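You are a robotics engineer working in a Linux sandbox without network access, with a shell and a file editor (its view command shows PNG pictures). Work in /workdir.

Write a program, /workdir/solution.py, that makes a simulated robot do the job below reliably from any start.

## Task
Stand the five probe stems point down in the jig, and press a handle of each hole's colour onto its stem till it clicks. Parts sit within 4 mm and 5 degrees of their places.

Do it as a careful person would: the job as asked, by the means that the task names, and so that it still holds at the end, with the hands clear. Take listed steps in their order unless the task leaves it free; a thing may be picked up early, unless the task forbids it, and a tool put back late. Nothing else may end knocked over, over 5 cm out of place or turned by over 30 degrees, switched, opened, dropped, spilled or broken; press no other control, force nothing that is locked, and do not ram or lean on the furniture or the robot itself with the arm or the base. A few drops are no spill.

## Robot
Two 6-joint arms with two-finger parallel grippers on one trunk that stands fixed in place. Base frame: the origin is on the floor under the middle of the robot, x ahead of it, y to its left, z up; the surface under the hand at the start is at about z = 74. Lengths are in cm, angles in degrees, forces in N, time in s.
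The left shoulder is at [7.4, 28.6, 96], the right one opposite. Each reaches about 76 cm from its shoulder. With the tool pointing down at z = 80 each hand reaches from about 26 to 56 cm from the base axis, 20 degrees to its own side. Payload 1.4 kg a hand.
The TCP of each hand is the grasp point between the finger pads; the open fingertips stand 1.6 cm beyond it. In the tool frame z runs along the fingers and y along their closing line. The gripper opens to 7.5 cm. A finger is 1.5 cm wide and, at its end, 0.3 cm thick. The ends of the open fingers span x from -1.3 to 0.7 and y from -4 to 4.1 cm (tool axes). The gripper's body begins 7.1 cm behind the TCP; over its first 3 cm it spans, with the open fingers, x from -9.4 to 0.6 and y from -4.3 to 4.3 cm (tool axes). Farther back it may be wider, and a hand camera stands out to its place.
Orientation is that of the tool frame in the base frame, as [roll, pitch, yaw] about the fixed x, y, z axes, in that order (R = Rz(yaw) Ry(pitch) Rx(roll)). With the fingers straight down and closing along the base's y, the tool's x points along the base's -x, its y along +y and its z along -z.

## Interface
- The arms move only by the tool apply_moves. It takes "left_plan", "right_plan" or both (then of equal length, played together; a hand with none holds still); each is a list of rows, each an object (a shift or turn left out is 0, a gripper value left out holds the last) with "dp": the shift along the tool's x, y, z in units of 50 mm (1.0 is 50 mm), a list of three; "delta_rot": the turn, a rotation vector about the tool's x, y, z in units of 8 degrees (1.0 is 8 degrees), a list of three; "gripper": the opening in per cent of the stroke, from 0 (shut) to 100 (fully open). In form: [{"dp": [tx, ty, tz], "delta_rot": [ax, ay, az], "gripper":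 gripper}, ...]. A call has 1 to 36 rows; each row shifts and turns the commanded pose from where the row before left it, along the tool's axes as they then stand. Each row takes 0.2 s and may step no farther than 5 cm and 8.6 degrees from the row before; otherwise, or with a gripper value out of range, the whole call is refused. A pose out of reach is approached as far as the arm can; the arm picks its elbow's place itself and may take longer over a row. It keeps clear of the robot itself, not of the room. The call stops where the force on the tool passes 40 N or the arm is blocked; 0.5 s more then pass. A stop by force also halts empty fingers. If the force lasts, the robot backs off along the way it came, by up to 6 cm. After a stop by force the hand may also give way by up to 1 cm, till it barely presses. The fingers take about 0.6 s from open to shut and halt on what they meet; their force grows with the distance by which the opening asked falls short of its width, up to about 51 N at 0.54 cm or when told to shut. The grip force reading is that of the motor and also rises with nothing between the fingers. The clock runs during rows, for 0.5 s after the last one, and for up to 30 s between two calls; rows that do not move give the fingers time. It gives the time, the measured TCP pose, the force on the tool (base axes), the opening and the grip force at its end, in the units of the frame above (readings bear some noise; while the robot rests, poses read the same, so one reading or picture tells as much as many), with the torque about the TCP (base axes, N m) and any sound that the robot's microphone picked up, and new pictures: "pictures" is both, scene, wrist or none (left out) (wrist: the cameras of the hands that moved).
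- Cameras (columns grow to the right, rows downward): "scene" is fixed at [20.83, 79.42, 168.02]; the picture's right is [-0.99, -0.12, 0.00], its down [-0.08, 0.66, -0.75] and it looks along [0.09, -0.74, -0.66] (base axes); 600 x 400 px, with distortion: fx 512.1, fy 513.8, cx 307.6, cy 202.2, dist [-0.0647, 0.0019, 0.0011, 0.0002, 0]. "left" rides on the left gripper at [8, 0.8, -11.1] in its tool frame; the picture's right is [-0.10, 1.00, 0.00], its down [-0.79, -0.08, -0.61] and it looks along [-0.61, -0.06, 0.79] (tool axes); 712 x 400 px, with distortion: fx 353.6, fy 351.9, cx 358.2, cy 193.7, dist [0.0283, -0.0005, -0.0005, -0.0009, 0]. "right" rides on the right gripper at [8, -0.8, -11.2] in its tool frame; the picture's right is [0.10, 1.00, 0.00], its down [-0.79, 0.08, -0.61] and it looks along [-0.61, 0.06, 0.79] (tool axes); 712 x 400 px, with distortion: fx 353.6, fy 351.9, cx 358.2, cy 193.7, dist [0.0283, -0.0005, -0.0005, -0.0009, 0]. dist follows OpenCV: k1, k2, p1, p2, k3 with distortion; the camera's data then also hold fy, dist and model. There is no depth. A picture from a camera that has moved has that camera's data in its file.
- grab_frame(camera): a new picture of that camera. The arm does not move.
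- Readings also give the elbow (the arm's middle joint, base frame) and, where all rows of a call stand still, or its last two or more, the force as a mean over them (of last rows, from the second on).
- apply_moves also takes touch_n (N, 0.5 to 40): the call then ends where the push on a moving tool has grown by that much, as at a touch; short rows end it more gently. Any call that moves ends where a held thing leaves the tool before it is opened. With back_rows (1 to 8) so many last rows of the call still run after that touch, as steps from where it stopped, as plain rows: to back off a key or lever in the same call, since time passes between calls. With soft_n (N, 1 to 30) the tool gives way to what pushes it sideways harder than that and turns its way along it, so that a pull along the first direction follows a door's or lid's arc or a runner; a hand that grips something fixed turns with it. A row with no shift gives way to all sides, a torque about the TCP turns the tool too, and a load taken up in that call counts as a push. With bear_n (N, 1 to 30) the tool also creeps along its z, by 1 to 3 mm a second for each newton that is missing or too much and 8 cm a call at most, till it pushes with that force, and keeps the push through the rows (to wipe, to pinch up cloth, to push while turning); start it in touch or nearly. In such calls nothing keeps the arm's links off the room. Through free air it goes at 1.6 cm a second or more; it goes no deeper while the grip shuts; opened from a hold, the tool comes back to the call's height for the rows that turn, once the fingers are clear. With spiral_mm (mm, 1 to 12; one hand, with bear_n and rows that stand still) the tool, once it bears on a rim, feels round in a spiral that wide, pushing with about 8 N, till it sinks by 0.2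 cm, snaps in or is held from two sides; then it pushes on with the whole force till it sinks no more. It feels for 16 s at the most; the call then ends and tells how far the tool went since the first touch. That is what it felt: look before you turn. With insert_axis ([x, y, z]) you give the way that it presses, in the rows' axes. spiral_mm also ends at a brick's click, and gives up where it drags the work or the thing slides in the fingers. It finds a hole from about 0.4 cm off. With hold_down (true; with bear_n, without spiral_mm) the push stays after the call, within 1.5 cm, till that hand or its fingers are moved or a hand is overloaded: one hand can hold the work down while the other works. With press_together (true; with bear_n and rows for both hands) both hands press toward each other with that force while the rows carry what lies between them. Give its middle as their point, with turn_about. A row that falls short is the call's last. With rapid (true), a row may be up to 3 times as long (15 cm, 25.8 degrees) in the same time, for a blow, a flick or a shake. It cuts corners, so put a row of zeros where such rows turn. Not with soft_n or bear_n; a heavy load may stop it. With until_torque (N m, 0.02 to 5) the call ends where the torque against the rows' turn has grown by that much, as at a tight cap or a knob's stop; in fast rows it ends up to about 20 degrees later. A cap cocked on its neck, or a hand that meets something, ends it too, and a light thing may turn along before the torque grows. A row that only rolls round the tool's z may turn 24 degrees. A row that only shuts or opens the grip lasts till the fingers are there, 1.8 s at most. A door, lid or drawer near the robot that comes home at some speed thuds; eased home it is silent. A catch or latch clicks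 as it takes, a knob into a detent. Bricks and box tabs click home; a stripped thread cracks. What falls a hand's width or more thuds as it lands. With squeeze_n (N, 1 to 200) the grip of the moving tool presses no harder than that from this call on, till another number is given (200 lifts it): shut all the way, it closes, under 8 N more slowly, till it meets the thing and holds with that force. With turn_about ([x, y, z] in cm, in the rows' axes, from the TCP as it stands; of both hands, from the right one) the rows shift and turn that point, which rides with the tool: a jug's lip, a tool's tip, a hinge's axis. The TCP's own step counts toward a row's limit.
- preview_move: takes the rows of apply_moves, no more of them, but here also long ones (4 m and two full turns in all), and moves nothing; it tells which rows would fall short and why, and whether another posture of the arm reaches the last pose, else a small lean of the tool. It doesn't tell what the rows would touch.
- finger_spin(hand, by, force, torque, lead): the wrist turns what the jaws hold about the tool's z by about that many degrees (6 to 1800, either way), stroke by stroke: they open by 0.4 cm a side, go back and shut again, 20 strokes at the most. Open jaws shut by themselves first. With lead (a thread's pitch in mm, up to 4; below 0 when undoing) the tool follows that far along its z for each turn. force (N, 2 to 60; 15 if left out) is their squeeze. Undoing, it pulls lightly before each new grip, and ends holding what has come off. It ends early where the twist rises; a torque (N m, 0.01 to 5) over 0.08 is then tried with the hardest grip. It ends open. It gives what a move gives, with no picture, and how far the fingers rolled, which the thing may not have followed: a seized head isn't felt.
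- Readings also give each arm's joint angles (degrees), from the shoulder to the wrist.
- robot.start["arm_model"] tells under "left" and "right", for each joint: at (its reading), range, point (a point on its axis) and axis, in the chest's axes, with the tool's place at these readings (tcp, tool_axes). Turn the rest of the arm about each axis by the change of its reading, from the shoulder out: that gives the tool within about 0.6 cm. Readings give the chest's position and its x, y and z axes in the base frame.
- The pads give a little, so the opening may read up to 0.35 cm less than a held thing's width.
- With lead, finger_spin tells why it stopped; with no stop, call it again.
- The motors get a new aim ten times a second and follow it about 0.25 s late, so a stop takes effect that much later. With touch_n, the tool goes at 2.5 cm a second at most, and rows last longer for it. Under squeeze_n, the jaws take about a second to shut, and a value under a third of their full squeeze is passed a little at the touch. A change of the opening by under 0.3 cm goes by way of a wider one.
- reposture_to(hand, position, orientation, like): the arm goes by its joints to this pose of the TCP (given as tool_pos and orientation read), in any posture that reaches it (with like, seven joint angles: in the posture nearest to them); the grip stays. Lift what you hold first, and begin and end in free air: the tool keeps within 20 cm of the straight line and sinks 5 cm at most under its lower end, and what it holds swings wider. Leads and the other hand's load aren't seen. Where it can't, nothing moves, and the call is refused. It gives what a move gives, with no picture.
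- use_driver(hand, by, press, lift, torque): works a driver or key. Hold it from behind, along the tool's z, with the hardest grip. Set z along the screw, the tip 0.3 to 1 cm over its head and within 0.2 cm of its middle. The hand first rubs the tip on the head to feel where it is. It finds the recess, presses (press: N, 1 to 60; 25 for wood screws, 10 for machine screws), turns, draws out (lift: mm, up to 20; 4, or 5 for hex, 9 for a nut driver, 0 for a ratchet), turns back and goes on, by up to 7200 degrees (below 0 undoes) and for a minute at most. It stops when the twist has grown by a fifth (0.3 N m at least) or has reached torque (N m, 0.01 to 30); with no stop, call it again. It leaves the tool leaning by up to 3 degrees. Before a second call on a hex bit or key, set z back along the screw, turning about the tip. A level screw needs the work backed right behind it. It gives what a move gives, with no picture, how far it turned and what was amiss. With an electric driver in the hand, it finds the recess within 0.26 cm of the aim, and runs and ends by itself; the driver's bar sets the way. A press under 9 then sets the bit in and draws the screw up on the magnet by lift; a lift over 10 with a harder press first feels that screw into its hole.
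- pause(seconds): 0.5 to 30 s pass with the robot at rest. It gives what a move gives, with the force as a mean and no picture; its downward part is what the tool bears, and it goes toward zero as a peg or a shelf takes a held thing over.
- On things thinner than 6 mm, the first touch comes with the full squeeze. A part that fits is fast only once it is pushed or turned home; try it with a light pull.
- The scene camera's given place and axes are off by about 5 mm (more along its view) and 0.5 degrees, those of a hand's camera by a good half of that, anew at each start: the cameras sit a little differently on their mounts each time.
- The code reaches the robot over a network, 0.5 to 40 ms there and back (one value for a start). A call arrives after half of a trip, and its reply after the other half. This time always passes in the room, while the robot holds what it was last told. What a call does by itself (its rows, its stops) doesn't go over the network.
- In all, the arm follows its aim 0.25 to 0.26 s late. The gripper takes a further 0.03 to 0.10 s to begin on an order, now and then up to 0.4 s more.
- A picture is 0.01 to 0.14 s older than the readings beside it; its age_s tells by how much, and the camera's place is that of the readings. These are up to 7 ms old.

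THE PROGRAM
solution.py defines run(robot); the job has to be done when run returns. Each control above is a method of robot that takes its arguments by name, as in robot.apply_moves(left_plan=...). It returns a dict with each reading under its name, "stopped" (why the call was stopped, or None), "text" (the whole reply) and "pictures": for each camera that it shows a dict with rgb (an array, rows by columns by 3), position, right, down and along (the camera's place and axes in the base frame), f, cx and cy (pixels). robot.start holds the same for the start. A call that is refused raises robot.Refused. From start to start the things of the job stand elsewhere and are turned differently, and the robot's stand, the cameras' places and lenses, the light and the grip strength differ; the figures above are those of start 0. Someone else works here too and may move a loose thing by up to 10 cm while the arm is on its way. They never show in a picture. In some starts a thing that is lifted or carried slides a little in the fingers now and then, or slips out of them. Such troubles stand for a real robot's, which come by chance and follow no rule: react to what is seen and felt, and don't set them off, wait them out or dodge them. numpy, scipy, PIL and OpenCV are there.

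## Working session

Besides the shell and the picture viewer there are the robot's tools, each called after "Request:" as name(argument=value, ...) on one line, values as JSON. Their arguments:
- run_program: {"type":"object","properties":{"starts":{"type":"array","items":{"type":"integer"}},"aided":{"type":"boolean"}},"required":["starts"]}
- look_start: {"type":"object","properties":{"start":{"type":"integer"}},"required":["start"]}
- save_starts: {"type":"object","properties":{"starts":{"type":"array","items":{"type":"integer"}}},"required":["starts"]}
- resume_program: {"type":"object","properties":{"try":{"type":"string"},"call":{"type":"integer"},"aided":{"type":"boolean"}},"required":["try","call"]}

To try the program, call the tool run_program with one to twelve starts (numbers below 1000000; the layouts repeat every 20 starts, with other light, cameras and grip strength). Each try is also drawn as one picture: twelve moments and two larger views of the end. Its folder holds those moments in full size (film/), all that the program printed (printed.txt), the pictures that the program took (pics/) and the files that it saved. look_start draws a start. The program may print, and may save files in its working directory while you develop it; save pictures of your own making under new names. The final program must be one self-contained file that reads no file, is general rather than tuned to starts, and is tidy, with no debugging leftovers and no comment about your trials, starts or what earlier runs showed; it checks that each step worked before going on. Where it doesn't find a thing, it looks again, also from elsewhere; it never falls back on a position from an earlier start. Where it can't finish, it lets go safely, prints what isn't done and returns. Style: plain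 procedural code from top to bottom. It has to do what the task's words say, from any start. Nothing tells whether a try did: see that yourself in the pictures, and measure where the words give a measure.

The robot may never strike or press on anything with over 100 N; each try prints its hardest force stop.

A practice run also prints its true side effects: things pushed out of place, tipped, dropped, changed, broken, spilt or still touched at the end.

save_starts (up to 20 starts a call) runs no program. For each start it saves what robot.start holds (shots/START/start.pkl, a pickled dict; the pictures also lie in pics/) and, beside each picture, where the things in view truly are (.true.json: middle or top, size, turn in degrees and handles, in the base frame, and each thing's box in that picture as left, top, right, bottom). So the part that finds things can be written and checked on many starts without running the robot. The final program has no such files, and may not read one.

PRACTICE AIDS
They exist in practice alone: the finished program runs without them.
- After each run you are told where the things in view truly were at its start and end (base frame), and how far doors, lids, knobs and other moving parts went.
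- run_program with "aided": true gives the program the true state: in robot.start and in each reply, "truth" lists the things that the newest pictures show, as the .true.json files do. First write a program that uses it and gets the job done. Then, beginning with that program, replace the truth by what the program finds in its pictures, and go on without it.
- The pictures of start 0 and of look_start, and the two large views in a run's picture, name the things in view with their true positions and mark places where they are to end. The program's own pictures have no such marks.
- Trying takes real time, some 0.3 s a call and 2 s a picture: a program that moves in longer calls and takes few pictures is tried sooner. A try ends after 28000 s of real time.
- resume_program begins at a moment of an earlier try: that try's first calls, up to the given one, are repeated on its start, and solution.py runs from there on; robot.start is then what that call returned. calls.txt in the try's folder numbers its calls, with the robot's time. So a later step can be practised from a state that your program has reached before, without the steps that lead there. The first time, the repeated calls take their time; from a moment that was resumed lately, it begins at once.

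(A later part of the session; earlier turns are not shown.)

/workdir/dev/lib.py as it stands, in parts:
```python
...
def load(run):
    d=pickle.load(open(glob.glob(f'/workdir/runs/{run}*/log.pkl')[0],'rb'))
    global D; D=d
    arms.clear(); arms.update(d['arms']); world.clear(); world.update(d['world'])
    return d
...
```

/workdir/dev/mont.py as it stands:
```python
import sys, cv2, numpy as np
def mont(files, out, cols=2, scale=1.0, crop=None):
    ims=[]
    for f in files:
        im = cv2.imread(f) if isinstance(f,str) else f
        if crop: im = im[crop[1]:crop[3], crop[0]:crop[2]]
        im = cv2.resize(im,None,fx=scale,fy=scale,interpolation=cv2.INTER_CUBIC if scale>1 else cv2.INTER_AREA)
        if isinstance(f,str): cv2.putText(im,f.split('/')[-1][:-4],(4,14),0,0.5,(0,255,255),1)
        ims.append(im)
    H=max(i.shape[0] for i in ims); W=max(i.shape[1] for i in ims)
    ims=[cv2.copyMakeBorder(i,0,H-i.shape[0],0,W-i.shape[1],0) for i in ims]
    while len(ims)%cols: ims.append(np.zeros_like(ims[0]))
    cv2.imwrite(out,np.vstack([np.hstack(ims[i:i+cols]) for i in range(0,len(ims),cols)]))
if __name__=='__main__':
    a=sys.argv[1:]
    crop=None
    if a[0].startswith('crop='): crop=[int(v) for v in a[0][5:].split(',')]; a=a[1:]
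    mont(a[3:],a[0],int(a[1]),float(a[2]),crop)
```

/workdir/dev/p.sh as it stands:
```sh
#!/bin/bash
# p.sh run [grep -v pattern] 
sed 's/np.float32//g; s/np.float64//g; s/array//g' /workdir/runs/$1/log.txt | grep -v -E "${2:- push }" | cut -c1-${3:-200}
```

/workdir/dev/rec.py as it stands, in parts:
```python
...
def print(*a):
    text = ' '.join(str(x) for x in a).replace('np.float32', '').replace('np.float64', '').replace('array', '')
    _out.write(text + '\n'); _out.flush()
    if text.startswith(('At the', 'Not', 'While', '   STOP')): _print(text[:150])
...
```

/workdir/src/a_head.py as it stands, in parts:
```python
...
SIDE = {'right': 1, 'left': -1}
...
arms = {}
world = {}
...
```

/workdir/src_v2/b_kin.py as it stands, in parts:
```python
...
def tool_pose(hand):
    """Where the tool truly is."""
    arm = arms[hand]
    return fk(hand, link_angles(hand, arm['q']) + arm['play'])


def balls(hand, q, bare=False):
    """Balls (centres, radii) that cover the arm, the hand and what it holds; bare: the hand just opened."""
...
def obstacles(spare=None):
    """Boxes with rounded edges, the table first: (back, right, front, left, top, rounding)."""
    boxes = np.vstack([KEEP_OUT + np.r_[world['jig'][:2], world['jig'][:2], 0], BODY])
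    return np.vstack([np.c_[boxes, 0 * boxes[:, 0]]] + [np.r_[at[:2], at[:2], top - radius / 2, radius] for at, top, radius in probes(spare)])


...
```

```bash
cd /workdir && dev/p.sh 024_start7 | sed -n '/== green green/,/== yellow yellow/p'; echo; dev/p.sh 024_start8 | sed -n '/== green green/,/== yellow yellow/p'
```

```text
== green green n 459 t 714.1
   survey 114 left [39.59  8.53] green []
   survey 114 left [39.59  8.53] yellow [(([36.56,  0.9 ]), 'f0.76 s1.00 e0.81'), (([53.57, -0.23]), 'f0.43 s0.70 e-0.02')]
   survey 114 left [39.59  8.53] red [(([53.29,  4.93]), 'f0.28 s1.00 e-0.01')]
   survey 115 left [38.59  0.  ] green [(([47.23, -1.82]), 'f0.70 s1.00 e0.61'), (([54.47, -5.67]), 'f0.37 s1.00 e0.39')]
   survey 115 left [38.59  0.  ] yellow [(([36.71,  0.88]), 'f0.73 s1.00 e0.74')]
   survey 115 left [38.59  0.  ] red [(([43.66, -0.88]), 'f0.66 s1.00 e0.55')]
   grip ((26.792905358945657), ('left', 10, (-8.0))) 14
   examine 117 left [47.34 -1.69 75.36] [ 0.24  0.97 -0.02] [['f0.86 s0.78 e0.59', 'f0.91 s1.00 e0.75'], ['f0.60 s0.77 e0.51', 'f0.57 s1.00 e0.39']]
      truth {'centre': [45.7, -2.9, 75.7], 'yaw': 67.0, 'tilt': 90}
   grip ((27.109002521564797), ('left', 10, (-8.0))) 13
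   low 118 [-0.11  0.16  0.  ] ['f0.84 s0.68 e0.57']
   down 476 [ 1.26 -2.52 -3.39] [-8.   4.1 11.4]
   shut 2.98 [ 1.26 -2.52 -3.39]
At the green hole: the fingers did not close on the green handle.
== green green n 478 t 750.6
   watch right 2861 sight 0 [ 0. 38. 20. 30.] seen 1.00 [24.61 30.8  61.34 59.71 94.45 53.92]
   shows 119 green green f-0.00 s0.95 e0.00 off 2.19
   watch left 3297 sight -30 [-30.  38.  20. -60.] seen 1.00 [24.52 31.98 67.4  38.16 72.36 46.67]
   shows 120 green green f-0.00 s0.59 e0.00 off -2.18
   watch right 2825 sight 55 [ 55.  38.  20. -30.] seen 1.00 [ 28.87  27.21  65.69  54.83  83.24 -44.39]
   shows 121 green green f0.00 s0.67 e0.00 off -2.18
   survey 122 right [47.23 -1.85] green [(([47.24, -1.38]), 'f0.73 s1.00 e0.52'), (([53.92, -5.08]), 'f0.26 s1.00 e0.31')]
   survey 122 right [47.23 -1.85] yellow [(([36.81,  1.22]), 'f0.84 s0.79 e0.75'), (([53.84, -0.07]), 'f0.33 s1.00 e0.30')]
   survey 122 right [47.23 -1.85] red [(([43.71, -0.47]), 'f0.71 s1.00 e0.51')]
   grip ((31.529792311346043), ('left', 20, (-16.0))) 13
   examine 124 left [47.26 -1.75 75.59] [ 0.24  0.97 -0.02] [['f0.90 s0.64 e0.85', 'f0.92 s1.00 e0.77'], ['f0.69 s0.61 e0.73', 'f0.55 s1.00 e0.38']]
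      truth {'centre': [45.7, -2.9, 75.7], 'yaw': 67.0, 'tilt': 90}
   grip ((31.54035867537494), ('left', 20, (-16.0))) 13
   low 125 [-0.03  0.04 -0.  ] ['f0.87 s1.00 e0.60']
   down 501 [ 0.58 -0.74 -0.82] [-13.7   6.3   8.9]
   shut 1.5 [ 0.64 -0.96 -0.8 ]
   lifted 126 [ 2.1  -0.1   1.81] [-0.94 -0.02 -0.35] ['f0.51 s0.29 e0.62']
   watch right 813 sight 70.0 [ 50.  38.  24. 105.] seen 1.00 [ 0.3  33.57 79.6  44.87 34.24 65.16]
   measure 128 [-0.32  0.    0.15] [ 0.65  0.   -1.66] ['f0.74 s0.38 e0.73']
   measure 129 [ 0.03 -0.    0.06] [ 0.87  0.   -2.01] ['f0.60 s0.35 e0.59']
   stem 131 [-0.16 -0.   -0.5 ] [('right', 'f0.46 s1.00 e0.19'), ('left', 'f0.54 s0.42 e0.24')]
   SOUND 526 heard: snap
   PUSHED green nudge [0. 0. 0.] deep 2.27 True
   shows 134 green green f0.52 s1.00 e0.53 off -0.24
== yellow yellow n 532 t 837.2

== green green n 371 t 598.3
   grip ((20.019891542271196), ('left', 0, (0.0))) 14
   examine 102 left [42.58 20.86 75.8 ] [-0.12  0.99  0.  ] [['f0.76 s1.00 e0.47', 'f0.83 s1.00 e0.51'], ['f0.50 s1.00 e0.36', 'f0.52 s1.00 e0.36']]
      truth {'centre': [44.8, 19.6, 75.7], 'yaw': 88.0, 'tilt': 90}
   grip ((15.71212665110928), ('left', 20, (0.0))) 17
   low 103 [-0.    0.07  0.  ] ['f0.84 s1.00 e0.56']
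   STOP 383 stopped in row 7 (left hand): the force on the tool passed its limit at 40 N (the readings are from after the stop); the commanded pose is now the measured one
   down 383 [ 1.75  0.22 -4.6 ] [-3.5 -1.3  7. ]
   shut 2.97 [ 1.75  0.22 -4.6 ]
At the green hole: the fingers did not close on the green handle.
== green green n 386 t 625.5
   watch left 3683 sight 0 [  0.  38.  20. -15.] seen 1.00 [30.47 26.81 63.21 53.33 99.25 37.05]
   shows 104 green green f0.01 s1.00 e0.02 off -0.29
   watch right 3010 sight 30 [ 30.  38.  20. -75.] seen 1.00 [ 55.81  37.55  63.16  39.73 125.84 -54.31]
   shows 105 green green f0.00 s1.00 e0.00 off 1.66
   watch left 3595 sight -55 [-55.  38.  20.  30.] seen 1.00 [ 33.6   27.21  69.51  51.84  98.38 -48.65]
   shows 106 green green f0.00 s0.51 e0.00 off -1.91
   survey 107 left [42.59 20.92] green [(([42.43, 21.1 ]), 'f0.81 s1.00 e0.70')]
   survey 107 left [42.59 20.92] yellow [(([31.58, 20.37]), 'f0.74 s0.94 e0.71')]
   survey 107 left [42.59 20.92] red [(([38.64, 20.79]), 'f0.81 s1.00 e0.73')]
   grip ((24.208953831439345), ('left', 10, (-8.0))) 18
   examine 109 left [42.62 20.95 75.77] [-0.12  0.99 -0.01] [['f0.79 s0.92 e0.60', 'f0.84 s1.00 e0.52'], ['f0.47 s0.90 e0.35', 'f0.45 s1.00 e0.16']]
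      truth {'centre': [44.8, 19.6, 75.7], 'yaw': 88.0, 'tilt': 90}
   grip ((25.033678738334483), ('left', 10, (-8.0))) 17
   low 110 [-0.03  0.04  0.  ] ['f0.80 s0.71 e0.59']
   down 408 [ 0.33 -0.26 -0.61] [-10.3   1.4  14.6]
   shut 1.55 [ 0.44 -0.36 -0.52]
   lifted 111 [2.54 0.08 1.11] [-0.98  0.03 -0.2 ] ['f0.46 s0.33 e0.51']
   watch right 970 sight 70.0 [60. 38. 28. 90.] seen 1.00 [10.41 37.07 58.86 56.   42.71 44.53]
   measure 113 [ 0.05 -0.    0.33] [ 0.19  0.   -0.9 ] ['f0.71 s0.37 e0.65']
   measure 114 [ 0.06 -0.    0.07] [ 0.    0.   -0.01] ['f0.69 s0.35 e0.58']
   stem 116 [ 0.07 -0.34 -0.52] [('right', 'f0.56 s0.94 e0.06'), ('left', 'f0.47 s0.43 e0.22')]
   SOUND 426 heard: snap
   PUSHED green nudge [0. 0. 0.] deep 2.36 True
   shows 119 green green f0.75 s0.98 e0.61 off -0.70
== yellow yellow n 432 t 701.4
```

```bash
cd /workdir && cat dev/sh.py dev/tr.py dev/lib.py; python3 dev/tr.py 024_start8 378 386 left; python3 dev/tr.py 024_start7 470 478 left; python3 dev/sh.py 024_start8 2 1 102 103 109 110; ls runs/024_start8/film
```

```text
from lib import *
# usage: sh.py run cols scale ids...
d=load(sys.argv[1]); ims=[]
for i in sys.argv[4:]:
    s=shot_of(d['log'][int(i)]); im=bgr(s,True)
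    for h in SIDE:
        if s['holds'][h]: draw(im,s,carried(s['holds'][h],*s['tool'][h]))
    ims.append(label(im,f"{s['id']} {s['hand']} n{s['n']}"))
mont(ims,'/workdir/v/a.png',int(sys.argv[2]),float(sys.argv[3]))
from lib import *
d=load(sys.argv[1]); a,b=int(sys.argv[2]),int(sys.argv[3]); h=sys.argv[4]
for n,kw,r in d['trace']:
    if a<=n<=b: print(n,r['t'],kw,r[h+'_tool_pos'],r[h+'_orientation'],np.delete(r[h+'_joint angles'],2),'F',r[h+'_ft_force'],'T',r[h+'_ft_torque'],r[h+'_finger_gap'],r['stopped'])
import glob, pickle, sys
import numpy as np, cv2
for f in sorted(glob.glob('/workdir/src/[a-y]_*.py')):
    exec(compile(open(f).read(), f, 'exec'), globals())
np.set_printoptions(precision=2, suppress=True, linewidth=200)
sys.path.insert(0,'/workdir/dev')
from mont import mont
def load(run):
    d=pickle.load(open(glob.glob(f'/workdir/runs/{run}*/log.pkl')[0],'rb'))
    global D; D=d
    arms.clear(); arms.update(d['arms']); world.clear(); world.update(d['world'])
    return d
def shot_of(s, recal=False):
    s=dict(s, rgb=s['rgb'].astype(np.float32), free=s['free'].astype(np.float32))
    if recal: s['at'],s['axes']=camera_pose(s,arms[s['hand']]['cal'])
    return s
def bgr(s, mask=False):
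    im=np.clip(s['rgb'],0,255).astype(np.uint8)[...,::-1].copy()
    if mask:
        c,_=cv2.findContours((s['free']>0).astype(np.uint8),cv2.RETR_LIST,cv2.CHAIN_APPROX_NONE); cv2.drawContours(im,c,-1,(255,0,255),1)
    return im
def dot(im,uv,col=(0,0,255),r=2,k=1):
    for u in np.reshape(uv,(-1,2)): cv2.circle(im,tuple(int(round(((a+0.5)*k-0.5)*16)) for a in u),int(r*16),col,1,cv2.LINE_AA,4)
def label(im,t): cv2.putText(im,str(t),(4,14),0,0.5,(0,255,255),1); return im
_shot_of=shot_of
def shot_of(s,recal=False):
    s=_shot_of(s,recal)
    if s.get('empty') is not None: s['empty']=shot_of(D['log'][s['empty']]); s['empty'].update(at=s['at'],axes=s['axes'])
    else: s.pop('empty',None)
    if 'white' not in s: s['white']=np.percentile(s['rgb'].max(-1)[s['free']>0],80)
    return s
def draw(im,s,part,col=(0,255,0),k=1,off=(0,0)):
    ss=np.r_[part['outline'][0]]; r=part['outline'][1]
    w=unit(np.cross(part['axis'],part['end']-s['at']))
    P=np.vstack([along(part,ss)+r[:,None]*w,(along(part,ss)-r[:,None]*w)[::-1]])
    uv=((project(s,P)-off+0.5)*k-0.5)*16
    cv2.polylines(im,[uv.round().astype(np.int32)],True,col,1,cv2.LINE_AA,4)
    dot(im,project(s,part['end'])-off,col,3,k)
def jac(hand,q):
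    p,R=fk(hand,q); P,RR=fk(hand,q+1e-3*np.eye(6))
    return np.vstack([((P-p)/100).T/np.radians(1e-3), turn_vector(RR@R.T).T/1e-3])
378 612.6 {} [44.37, 18.94, 81.25] [-173.0, -20.5, -88.7] [  1.9  31.1 112.5  27.8  70.2  96. ] F [-1.8, -0.9, 3.6] T [0.29, 0.05, 0.14] 2.81 None
379 613.8 {} [44.39, 18.99, 80.99] [-172.8, -20.4, -88.8] [  1.9  31.4 112.6  27.3  70.2  95.9] F [-5.1, -1.0, 14.2] T [1.23, -0.21, 0.64] 2.77 None
381 615.3 {} [44.46, 19.02, 80.71] [-172.8, -20.3, -88.8] [  1.9  31.9 112.7  26.7  70.3  95.9] F [-16.3, 0.2, 27.9] T [2.77, -0.76, 1.35] 2.71 None
382 616.9 {} [44.29, 19.06, 80.2] [-173.4, -20.2, -88.6] [  1.8  32.6 112.7  26.5  70.3  95.9] F [-14.9, -1.9, 31.5] T [3.15, -0.7, 1.43] 2.69 None
383 619.1 {} [44.28, 18.96, 81.13] [-173.0, -20.3, -88.7] [  2.   31.1 112.7  27.7  70.3  96. ] F [-3.5, -1.3, 7.0] T [0.94, -0.12, 0.28] 2.97 stopped in row 7 (left hand): the force on the tool passed its limit at 40 N (the readings are from after the stop); the commanded pose is now the measured one
384 620.4 {} [43.95, 18.99, 81.53] [-174.6, -20.1, -88.5] [  2.   30.8 111.5  30.6  70.4  95.6] F [0.0, -0.9, -4.4] T [-0.08, -0.03, 0.02] 2.66 None
385 621.6 {} [43.93, 19.0, 81.55] [-174.6, -20.1, -88.5] [  2.   30.8 111.5  30.7  70.4  95.6] F [-0.6, -0.5, -3.7] T [-0.08, -0.05, 0.06] 2.66 None
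386 625.5 {} [21.38, 27.89, 98.9] [-179.5, 0.5, 172.6] [  7.3 -16.5 116.5  79.5  89.5  -0.1] F [3.0, -0.2, 2.6] T [-0.06, -0.03, 0.08] 2.66 None
471 737.4 {} [44.98, -3.65, 80.62] [-170.1, -7.3, -114.0] [ 34.3  50.4  74.9  43.7  84.7 101.5] F [-8.3, 4.7, 0.4] T [0.07, 0.01, 0.09] 3.0 None
472 738.9 {} [45.93, -4.18, 80.16] [-167.8, -7.7, -114.1] [ 34.2  51.3  75.   40.3  84.8 101.6] F [-1.4, 0.4, 3.7] T [-0.05, 0.0, -0.06] 3.0 None
474 740.5 {} [46.84, -4.63, 79.82] [-164.9, -8.0, -113.6] [ 34.2  51.4  76.3  35.9  85.2 102.3] F [-2.2, 1.0, 5.8] T [-0.22, -0.21, -0.05] 3.0 None
475 742.0 {} [46.98, -4.69, 79.63] [-164.6, -8.1, -113.7] [ 34.2  51.7  76.4  35.2  85.1 102.3] F [-6.6, 3.2, 9.2] T [-0.29, -0.56, 0.1] 3.0 None
476 743.9 {} [47.1, -4.79, 79.56] [-164.1, -8.1, -114.0] [ 34.2  51.9  76.4  34.7  85.1 102. ] F [-8.0, 4.1, 11.4] T [-0.19, -0.89, 0.37] 2.98 None
477 746.6 {} [42.76, -2.18, 80.63] [-174.8, -6.2, -112.8] [ 34.4  48.2  78.   47.5  85.  102.2] F [7.0, -3.9, -2.4] T [-0.04, -0.03, -0.03] 3.0 None
478 750.6 {} [21.14, 27.5, 99.8] [-179.5, 0.8, 172.5] [  8.5 -16.9 114.7  81.4  89.5   1.1] F [3.1, -2.1, 1.8] T [-0.08, -0.01, 0.1] 3.0 None
00_0s.png
01_38s.png
02_64s.png
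03_105s.png
04_154s.png
05_201s.png
06_279s.png
07_352s.png
08_488s.png
09_678s.png
10_753s.png
11_843s.png
```

View /workdir/v/a.png

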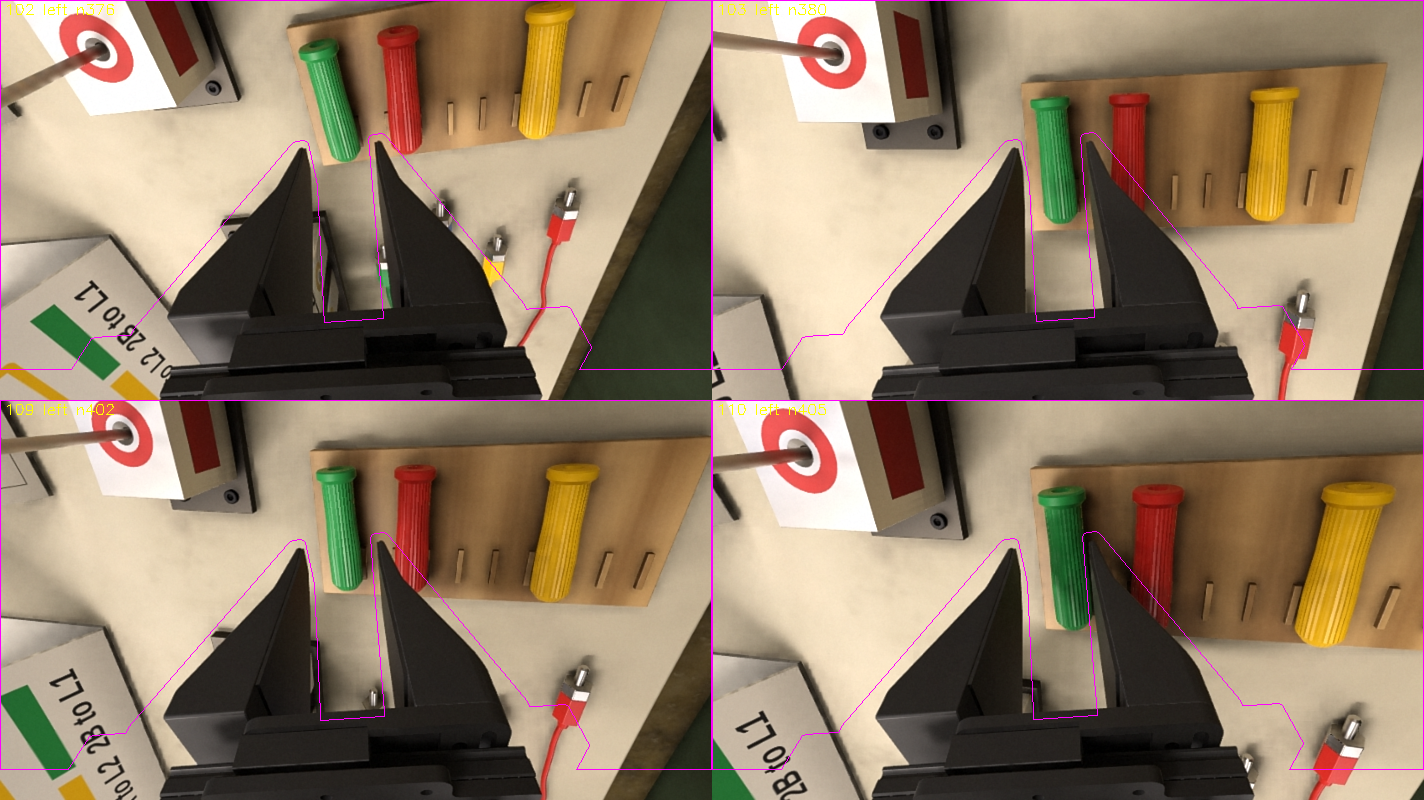

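```bash
cd /workdir && cat > dev/t19.py <<'E'
from lib import *
run,n,hand=sys.argv[1],int(sys.argv[2]),sys.argv[3]
d=load(run); k=max(i for i in d['snap'] if i<=n); s=d['snap'][k]
for h in SIDE: arms[h].update(s['arms'][h])
world.update(s['world'])
print('jig',world['jig'],'tool',tool_pose(hand)[0], 'z',tool_pose(hand)[1][:,2],'x',tool_pose(hand)[1][:,0])
print('aim-q',arms[hand]['aim']-arms[hand]['q'])
c,r=balls(hand,arms[hand]['q']); boxes=obstacles()
cc=c[:,None]
out=np.maximum(np.maximum(np.c_[boxes[:,:2],0*boxes[:,0]]-cc,cc-boxes[:,2:5]),0)
room=np.linalg.norm(out,axis=-1)-boxes[:,5]-r[:,None]
for i,j in np.argwhere(room<4): print('ball',i,c[i],r[i],'box',j,boxes[j],'%.1f'%room[i,j])
E
cd dev; python3 t19.py 024_start8 381 left; python3 t19.py 024_start7 476 left; cd ..; python3 - <<'E'
import cv2
a=cv2.imread('/workdir/shots/8/pics/000_scene.png'); b=cv2.imread('/workdir/shots/7/pics/000_scene.png')
import numpy as np
cv2.imwrite('/workdir/v/a.png', cv2.resize(np.hstack([a[60:330,100:480],b[60:330,100:480]]),None,fx=2,fy=2,interpolation=cv2.INTER_CUBIC))
E
cat shots/8/pics/000_scene.true.json | head -c 3500
```

```text
jig [51.53  6.68 79.49 92.13] tool [42.55 20.57 80.26] z [ 0.04 -0.34 -0.94] x [ 0.11 -0.93  0.35]
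aim-q [-0.44  6.49  1.38 -7.01  0.76 -1.17]
ball 0 [41.23 20.54 79.45] 0.9 box 0 [ 21.53 -38.32 111.53  86.68  77.     0.  ] 1.6
ball 1 [40.9  21.55 81.42] 1.25 box 0 [ 21.53 -38.32 111.53  86.68  77.     0.  ] 3.2
ball 2 [40.84 23.61 81.19] 1.2 box 0 [ 21.53 -38.32 111.53  86.68  77.     0.  ] 3.0
ball 7 [43.92 20.88 79.46] 0.9 box 0 [ 21.53 -38.32 111.53  86.68  77.     0.  ] 1.6
ball 8 [43.99 21.94 81.42] 1.25 box 0 [ 21.53 -38.32 111.53  86.68  77.     0.  ] 3.2
ball 9 [43.53 23.94 81.2 ] 1.2 box 0 [ 21.53 -38.32 111.53  86.68  77.     0.  ] 3.0
ball 11 [43.56 26.14 83.06] 1.8 box 2 [46.23 30.38 55.53 76.68 83.    0.  ] 3.2
ball 13 [43.2  30.63 85.45] 2.2 box 2 [46.23 30.38 55.53 76.68 83.    0.  ] 1.7
ball 17 [43.64 30.73 85.86] 2.3 box 2 [46.23 30.38 55.53 76.68 83.    0.  ] 1.6
jig [54.59 -3.47 79.42 92.4 ] tool [48.85 -3.07 79.57] z [ 0.18 -0.25 -0.95] x [-0.27 -0.94  0.2 ]
aim-q [-0.41  6.66  2.4   4.6   0.25 -0.73]
ball 0 [47.72 -2.56 78.45] 0.9 box 0 [ 24.59 -48.47 114.59  76.53  77.     0.  ] 0.5
ball 0 [47.72 -2.56 78.45] 0.9 box 1 [ 52.49 -15.77  56.69   8.83  79.4    0.  ] 3.9
ball 1 [47.2  -1.67 80.43] 1.25 box 0 [ 24.59 -48.47 114.59  76.53  77.     0.  ] 2.2
ball 2 [47.83  0.3  80.56] 1.2 box 0 [ 24.59 -48.47 114.59  76.53  77.     0.  ] 2.4
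ball 2 [47.83  0.3  80.56] 1.2 box 1 [ 52.49 -15.77  56.69   8.83  79.4    0.  ] 3.6
ball 4 [47.46  2.31 82.58] 1.8 box 0 [ 24.59 -48.47 114.59  76.53  77.     0.  ] 3.8
ball 7 [50.54 -3.2  79.16] 0.9 box 0 [ 24.59 -48.47 114.59  76.53  77.     0.  ] 1.3
ball 7 [50.54 -3.2  79.16] 0.9 box 1 [ 52.49 -15.77  56.69   8.83  79.4    0.  ] 1.1
ball 7 [50.54 -3.2  79.16] 0.9 box 10 [54.59 -3.47 54.59 -3.47 94.62  0.45] 2.7
ball 8 [50.4  -2.4  81.24] 1.25 box 0 [ 24.59 -48.47 114.59  76.53  77.     0.  ] 3.0
ball 8 [50.4  -2.4  81.24] 1.25 box 1 [ 52.49 -15.77  56.69   8.83  79.4    0.  ] 1.5
ball 8 [50.4  -2.4  81.24] 1.25 box 10 [54.59 -3.47 54.59 -3.47 94.62  0.45] 2.6
ball 8 [50.4  -2.4  81.24] 1.25 box 11 [54.39  1.33 54.39  1.33 94.62  0.45] 3.8
ball 9 [50.65 -0.35 81.27] 1.2 box 0 [ 24.59 -48.47 114.59  76.53  77.     0.  ] 3.1
ball 9 [50.65 -0.35 81.27] 1.2 box 1 [ 52.49 -15.77  56.69   8.83  79.4    0.  ] 1.4
ball 9 [50.65 -0.35 81.27] 1.2 box 10 [54.59 -3.47 54.59 -3.47 94.62  0.45] 3.4
ball 9 [50.65 -0.35 81.27] 1.2 box 11 [54.39  1.33 54.39  1.33 94.62  0.45] 2.4
ball 10 [50.38 -1.67 83.67] 1.6 box 1 [ 52.49 -15.77  56.69   8.83  79.4    0.  ] 3.2
ball 10 [50.38 -1.67 83.67] 1.6 box 10 [54.59 -3.47 54.59 -3.47 94.62  0.45] 2.5
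ball 10 [50.38 -1.67 83.67] 1.6 box 11 [54.39  1.33 54.39  1.33 94.62  0.45] 3.0
ball 11 [50.85  1.54 83.44] 1.8 box 1 [ 52.49 -15.77  56.69   8.83  79.4    0.  ] 2.6
ball 11 [50.85  1.54 83.44] 1.8 box 10 [54.59 -3.47 54.59 -3.47 94.62  0.45] 4.0
ball 11 [50.85  1.54 83.44] 1.8 box 11 [54.39  1.33 54.39  1.33 94.62  0.45] 1.3
ball 11 [50.85  1.54 83.44] 1.8 box 12 [54.19  6.12 54.19  6.12 94.62  0.45] 3.4
ball 12 [50.22 -0.5  87.01] 2.3 box 10 [54.59 -3.47 54.59 -3.47 94.62  0.45] 2.5
ball 12 [50.22 -0.5  87.01] 2.3 box 11 [54.39  1.33 54.39  1.33 94.62  0.45] 1.8
ball 13 [51.25  5.66 86.42] 2.2 box 11 [54.39  1.33 54.39  1.33 94.62  0.45] 2.7
ball 13 [51.25  5.66 86.42] 2.2 box 12 [54.19  6.12 54.19  6.12 94.62  0.45] 0.3
ball 15 [49.9   0.13 88.05] 2.3 box 10 [54.59 -3.47 54.59 -3.47 94.62  0.45] 3.2
ball 15 [49.9   0.13 88.05] 2.3 box 11 [54.39  1.33 54.39  1.33 94.62  0.45] 1.9
ball 17 [51.44  5.6  86.89] 2.3 box 11 [54.39  1.33 54.39  1.33 94.62  0.45] 2.4
ball 17 [51.44  5.6  86.89] 2.3 box 12 [54.19  6.12 54.19  6.12 94.62  0.45] 0.0
ball 18 [47.8   4.34 90.53] 3.4 box 11 [54.39  1.33 54.39  1.33 94.62  0.45] 3.4
ball 18 [47.8   4.34 90.53] 3.4 box 12 [54.19  6.12 54.19  6.12 94.62  0.45] 2.8
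ball 19 [46.98  5.47 94.8 ] 3.6 box 12 [54.19  6.12 54.19  6.12 94.62  0.45] 3.2
ball 27 [50.74  3.16 95.74] 3.6 box 10 [54.59 -3.47 54.59 -3.47 94.62  0.45] 3.7
ball 27 [50.74  3.16 95.74] 3.6 box 11 [54.39  1.33 54.39  1.33 94.62  0.45] 0.2
ball 27 [50.74  3.16 95.74] 3.6 box 12 [54.19  6.12 54.19  6.12 94.62  0.45] 0.6
{"time_s": 0.0, "things": [{"name": "probe stem", "centre": [31.3, -0.9, 76.6], "size": [0.4, 0.4, 19.9], "yaw": 90.0, "tilt": 90, "foot_top_z": [76.4, 76.8], "box": [289, 214, 353, 250]}, {"name": "probe stem", "centre": [34.9, -1.2, 76.6], "size": [0.4, 0.4, 19.9], "yaw": 90.0, "tilt": 90, "foot_top_z": [76.4, 76.8], "box": [283, 208, 334, 237]}, {"name": "probe stem", "centre": [38.5, -1.4, 76.6], "size": [0.4, 0.4, 19.9], "yaw": 90.0, "tilt": 90, "foot_top_z": [76.4, 76.8], "box": [278, 204, 315, 225]}, {"name": "probe stem", "centre": [42.1, -1.0, 76.6], "size": [0.4, 0.4, 19.9], "yaw": 90.0, "tilt": 90, "foot_top_z": [76.4, 76.8], "box": [269, 192, 308, 214]}, {"name": "probe stem", "centre": [45.7, -1.2, 76.6], "size": [0.4, 0.4, 19.9], "yaw": 90.0, "tilt": 90, "foot_top_z": [76.4, 76.8], "box": [264, 177, 309, 202]}, {"name": "red handle", "centre": [40.6, 20.1, 75.7], "size": [1.8, 1.8, 6.6], "yaw": 81.0, "tilt": 90, "foot_top_z": [74.8, 76.6], "box": [222, 232, 246, 248]}, {"name": "yellow handle", "centre": [33.5, 20.4, 75.7], "size": [1.8, 1.8, 6.6], "yaw": 81.0, "tilt": 90, "foot_top_z": [74.8, 76.6], "box": [236, 255, 260, 273]}, {"name": "green handle", "centre": [44.2, 20.0, 75.7], "size": [1.8, 1.8, 6.6], "yaw": 81.0, "tilt": 90, "foot_top_z": [74.8, 76.6]}, {"name": "blue handle", "centre": [29.9, 20.5, 75.7], "size": [1.8, 1.8, 6.6], "yaw": 81.0, "tilt": 90, "foot_top_z": [74.8, 76.6], "box": [240, 268, 266, 286]}, {"name": "black handle",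 "centre": [37.0, 20.2, 75.7], "size": [1.8, 1.8, 6.6], "yaw": 81.0, "tilt": 90, "foot_top_z": [74.8, 76.6], "box": [228, 243, 254, 261]}, {"name": "handle board", "centre": [37.0, 20.2, 74.5], "size": [8.4, 18.0, 1.1], "yaw": -92.0, "tilt": 0, "foot_top_z": [74.0, 75.1], "box": [221, 219, 272, 292]}, {"name": "red hose plug", "centre": [30.2, 29.9, 74.7], "size": [1.5, 1.7, 4.3], "yaw": 90.0, "tilt": 90, "foot_top_z": [74.0, 75.5], "box": [217, 290, 228, 300]}, {"name": "blue hose plug", "centre": [38.8, 29.9, 74.7], "size": [1.5, 1.7, 4.3], "yaw": 90.0, "tilt": 90, "foot_top_z": [74.0, 75.5]}, {"name": "stem rest", "centre": [38.5, -1.2, 75.4], "size": [14.0, 18.0, 2.8], "yaw": -90.0, "tilt": 0, "foot_top_z": [74.0, 76.7], "box": [271, 177, 349, 251]}, {"name": "yellow hose plug", "centre": [34.5, 33.9, 74.7], "size": [1.5, 1.7, 4.3], "yaw": 90.0, "tilt": 90, "foot_top_z": [74.0, 75.5]}, {"name": "green hose plug", "centre": [43.1, 33.9, 74.7], "size": [1.5, 1.7, 4.3], "yaw": 90.0, "tilt": 90, "foot_top_z": [74.0, 75.5]}]}
```

View /workdir/v/a.png

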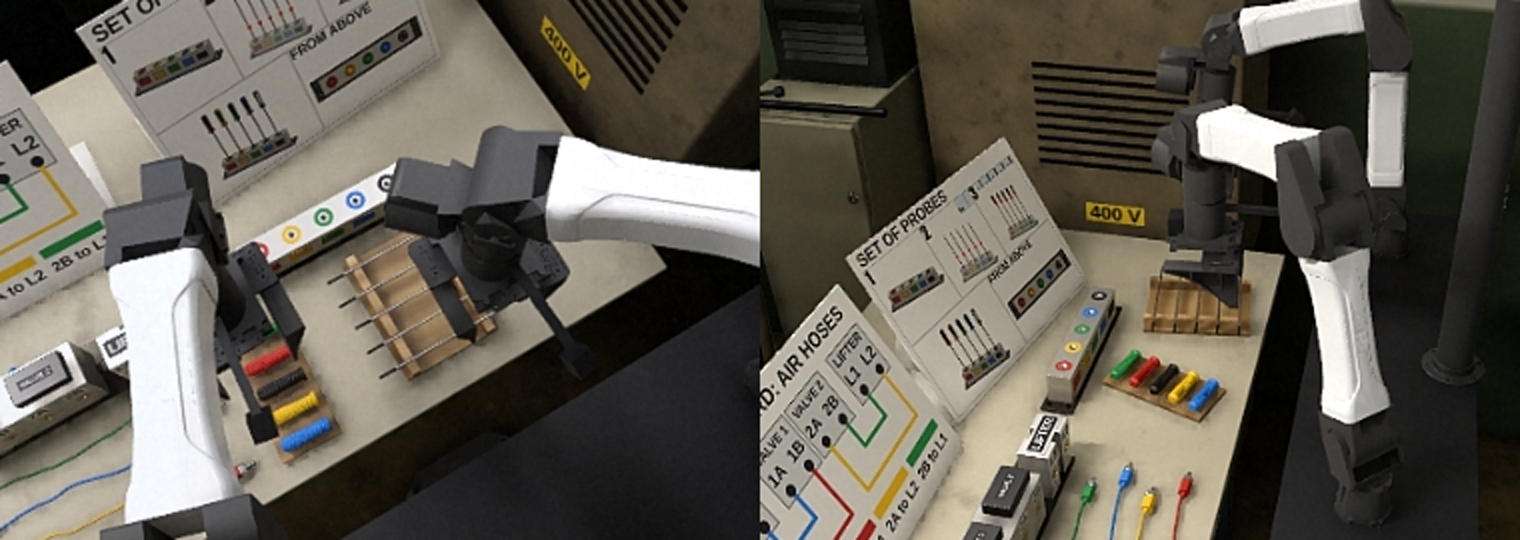

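```bash
cd /workdir && grep -h " down " runs/024*/log.txt | awk '{$1=$1};1' | cut -c1-70 | paste - - | column -t -s$'\t'; dev/p.sh 024_start7 XXX 150 | sed -n '/== stem red/,/== black black/p' | grep -v " push " 
```

```text
== stem red n 233 t 384.4
   survey 66 right [ 42.65 -20.05] stem [(([ 45.49, -39.86]), 'f0.58 s0.89 e0.11'), (([35.99, -4.1 ]), 'f0.47 s0.55 e0.00'), (([ 45.47, -17.91]), 'f0.
   survey 67 right [ 38.59 -24.  ] stem [(([38.69, -5.19]), 'f0.42 s0.87 e0.12')]
   survey 68 right [ 48.59 -24.  ] stem [(([ 45.83, -19.73]), 'f0.43 s1.00 e0.23'), (([35.64, -4.25]), 'f0.42 s0.80 e0.11')]
   survey 69 right [ 38.59 -12.  ] stem [(([49.89, -7.3 ]), 'f0.40 s0.81 e0.13'), (([35.49, -3.43]), 'f0.32 s0.92 e0.08'), (([ 35.11, -16.82]), 'f0.25
   grip ((4.903842502419154), ('right', 20, (0.0))) 15
   examine 71 right [ 46.12 -19.41  76.14] [-0.18  0.98  0.  ] [['f0.63 s0.37 e0.00', 'f0.50 s0.95 e0.31'], ['f0.63 s0.38 e-0.00', 'f0.50 s0.59 e0.00'
      truth {'centre': [44.0, -20.7, 76.6], 'yaw': 25.0, 'tilt': 90}
   grip ((5.25), ('right', 20, (-8.0))) 14
   low 72 [-0.02  0.05  0.  ] ['f0.53 s0.69 e0.27']
   down 255 [ 0.08 -0.22 -0.15] [-5.4 -2.7  1.9]
   shut 0.28 [ 0.03 -0.3  -0.11]
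   lifted 73 [8.71 0.04 3.68] [-0.94 -0.   -0.34] ['f0.51 s0.16 e0.00']
   watch left 761 sight -75.0 [-55.  38.  20. -90.] seen 1.00 [ 5.55 47.25 62.38 47.85 41.59 34.28]
   measure 75 [-0.22 -0.   -0.04] [ 0.18 -0.   -0.49] ['f0.64 s0.78 e0.20']
   measure 76 [ 0.07 -0.   -0.06] [-0.03  0.    0.09] ['f0.58 s0.78 e0.21']
   PUSHED stem nudge [0. 0. 0.] deep 0.47 False
   measure 77 [ 0.05 -0.   -0.2 ] [-0.14  0.    0.37] ['f0.65 s0.77 e0.20']
   measure 78 [ 0.07 -0.   -0.06] [-0.02  0.    0.07] ['f0.58 s0.77 e0.20']
   PUSHED stem nudge [0. 0. 0.] deep 0.34 False
   measure 79 [ 0.01 -0.   -0.05] [ 0.02 -0.   -0.05] ['f0.64 s0.77 e0.22']
   measure 80 [ 0.02 -0.   -0.05] [-0.    0.    0.01] ['f0.57 s0.76 e0.19']
   PUSHED stem nudge [0.29 0.08 0.  ] deep 0.34 False
   measure 81 [ 0.02 -0.   -0.05] [-0.01  0.    0.01] ['f0.65 s0.76 e0.20']
   measure 82 [ 0.01 -0.   -0.04] [ 0.   -0.   -0.01] ['f0.59 s0.75 e0.20']
   PUSHED stem nudge [-0.29 -0.08  0.  ] deep 0.30 False
   watch left 739 sight -75.0 [-55.  38.  20. -90.] seen 1.00 [ 5.55 47.25 62.38 47.85 41.59 34.28]
   measure 84 [-0.06  0.    0.58] [-0.09  0.    0.26] ['f0.61 s0.73 e0.28']
   measure 85 [0.04 0.   0.04] [-0.01  0.    0.03] ['f0.49 s0.66 e0.27']
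   PUSHED stem nudge [-0.09  0.34  0.  ] deep 0.48 False
   measure 86 [ 0.24  0.   -0.09] [-0.09  0.    0.26] ['f0.50 s0.66 e0.27']
   measure 87 [-0.03 -0.    0.04] [ 0.05 -0.   -0.14] ['f0.49 s0.67 e0.26']
   PUSHED stem nudge [ 0.09 -0.34  0.  ] deep 4.28 False
   shows 88 stem red f0.58 s0.59 e0.21 off -0.95
== black black n 368 t 583.0bash: column: command not found
```

```bash
cd /workdir && for r in 024_start2 024_start8; do dev/p.sh $r XXX 110 | sed -n '/== red red/,$p' | grep -v " push "; done
```

```text
== red red n 435 t 686.5
   survey 117 left [36.12  7.01] red [(([39.13, -2.13]), 'f0.72 s0.57 e0.65')]
   survey 118 left [35.12 12.  ] red []
   survey 119 left [35.12  0.  ] red [(([39.27, -1.81]), 'f0.64 s1.00 e0.44'), (([50.69,  3.15]), 'f0.22 s1.00
   grip ((10.695864685801286), ('right', 10, (0.0))) 14
   examine 121 right [39.33 -2.07 75.41] [0.01 1.   0.  ] [['f0.81 s1.00 e0.61', 'f0.89 s0.99 e0.71'], ['f0.52
      truth {'centre': [41.4, -2.0, 75.7], 'yaw': 83.0, 'tilt': 90}
   grip ((10.695864685801286), ('right', 10, (0.0))) 14
   low 122 [ 0.05 -0.04 -0.  ] ['f0.82 s1.00 e0.51']
   down 453 [ 0.16  0.03 -0.64] [-3.3 -2.4  4.9]
   shut 1.58 [ 0.16 -0.02 -0.63]
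   lifted 123 [2.89 0.03 1.15] [-0.98 -0.01 -0.17] ['f0.46 s0.38 e0.26']
   watch left 358 sight -90.0 [ -60.   38.   20. -105.] seen 1.00 [ 3.78 38.7  71.82 42.36 37.34 49.47]
   measure 125 [-0.11  0.    0.5 ] [-0.15  0.    0.91] ['f0.66 s0.44 e0.56']
   measure 126 [-0.05 -0.   -0.15] [-0.03  0.    0.18] ['f0.64 s0.38 e0.54']
   stem 128 [-0.01 -0.04 -0.43] [('left', 'f0.36 s1.00 e0.22'), ('right', 'f0.52 s0.27 e0.39')]
   PUSHED red nudge [0. 0. 0.] deep 0.11 False
   measure 131 [ 0.11 -0.   -0.08] [-0.04  0.    0.26] ['f0.66 s0.40 e0.55']
   measure 132 [-0.05 -0.   -0.12] [-0.01  0.    0.08] ['f0.64 s0.35 e0.54']
   stem 134 [-0.06 -0.28 -0.47] [('left', 'f0.33 s1.00 e0.16'), ('right', 'f0.53 s0.26 e0.41')]
   SOUND 498 heard: snap
   PUSHED red nudge [0. 0. 0.] deep 2.54 True
   shows 137 red red f0.71 s0.76 e0.57 off -0.33
   watch right 3178 sight 0 [   0.   38.   20. -105.] seen 1.00 [ 56.33  36.94  74.54  40.62 145.93 -52.39]
   shows 138 green green f0.80 s1.00 e0.70 off 0.11
== red red n 469 t 753.0
   grip ((2.591333171802611), ('left', 20, (0.0))) 26
   examine 133 left [40.11 19.79 75.75] [-0.22  0.98  0.  ] [['f0.87 s0.99 e0.87', 'f0.89 s0.81 e0.88'], ['f0.
      truth {'centre': [42.3, 18.6, 75.7], 'yaw': 10.0, 'tilt': 90}
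   grip ((3.764949426173808), ('left', 20, (0.0))) 21
   low 134 [-0.04 -0.09 -0.  ] ['f0.91 s0.98 e0.70']
   down 481 [ 0.75 -0.11 -0.3 ] [-4.2  2.4 12.2]
   shut 1.61 [ 0.89 -0.06 -0.24]
   lifted 135 [1.86 0.   1.37] [-0.92 -0.   -0.39] []
   watch right 813 sight 70.0 [ 70.  38.  28. -90.] seen 1.00 [  48.87   12.83  101.34    9.72   97.53 -103.81
   measure 137 [ 0.63 -0.    0.37] [ 0.56  0.   -1.28] ['f0.57 s0.23 e0.78']
   measure 138 [-0.06 -0.    0.19] [ 1.4   0.   -2.89] ['f0.57 s0.13 e0.79']
   stem 140 [-0.23  0.06 -0.44] [('right', 'f0.58 s0.99 e0.17'), ('left', 'f0.50 s0.39 e0.29')]
   PUSHED red nudge [0. 0. 0.] deep -0.06 False
   measure 143 [ 0.23 -0.    0.01] [-0.03  0.    0.06] ['f0.54 s0.22 e0.79']
   measure 144 [ 0.05 -0.    0.15] [ 0.03  0.   -0.06] ['f0.59 s0.15 e0.79']
   stem 146 [-0.25  0.08 -0.49] [('right', 'f0.58 s0.95 e0.00'), ('left', 'f0.50 s0.42 e0.23')]
   SOUND 520 heard: snap
   PUSHED red nudge [0. 0. 0.] deep 2.61 True
   shows 149 red red f0.67 s0.62 e0.47 off -1.19
   watch left 3344 sight 0 [ 0. 38. 20. 90.] seen 1.00 [ 55.05  37.78  66.59  46.64 140.95 -41.18]
   shows 150 green green f0.78 s1.00 e0.74 off 0.03
```

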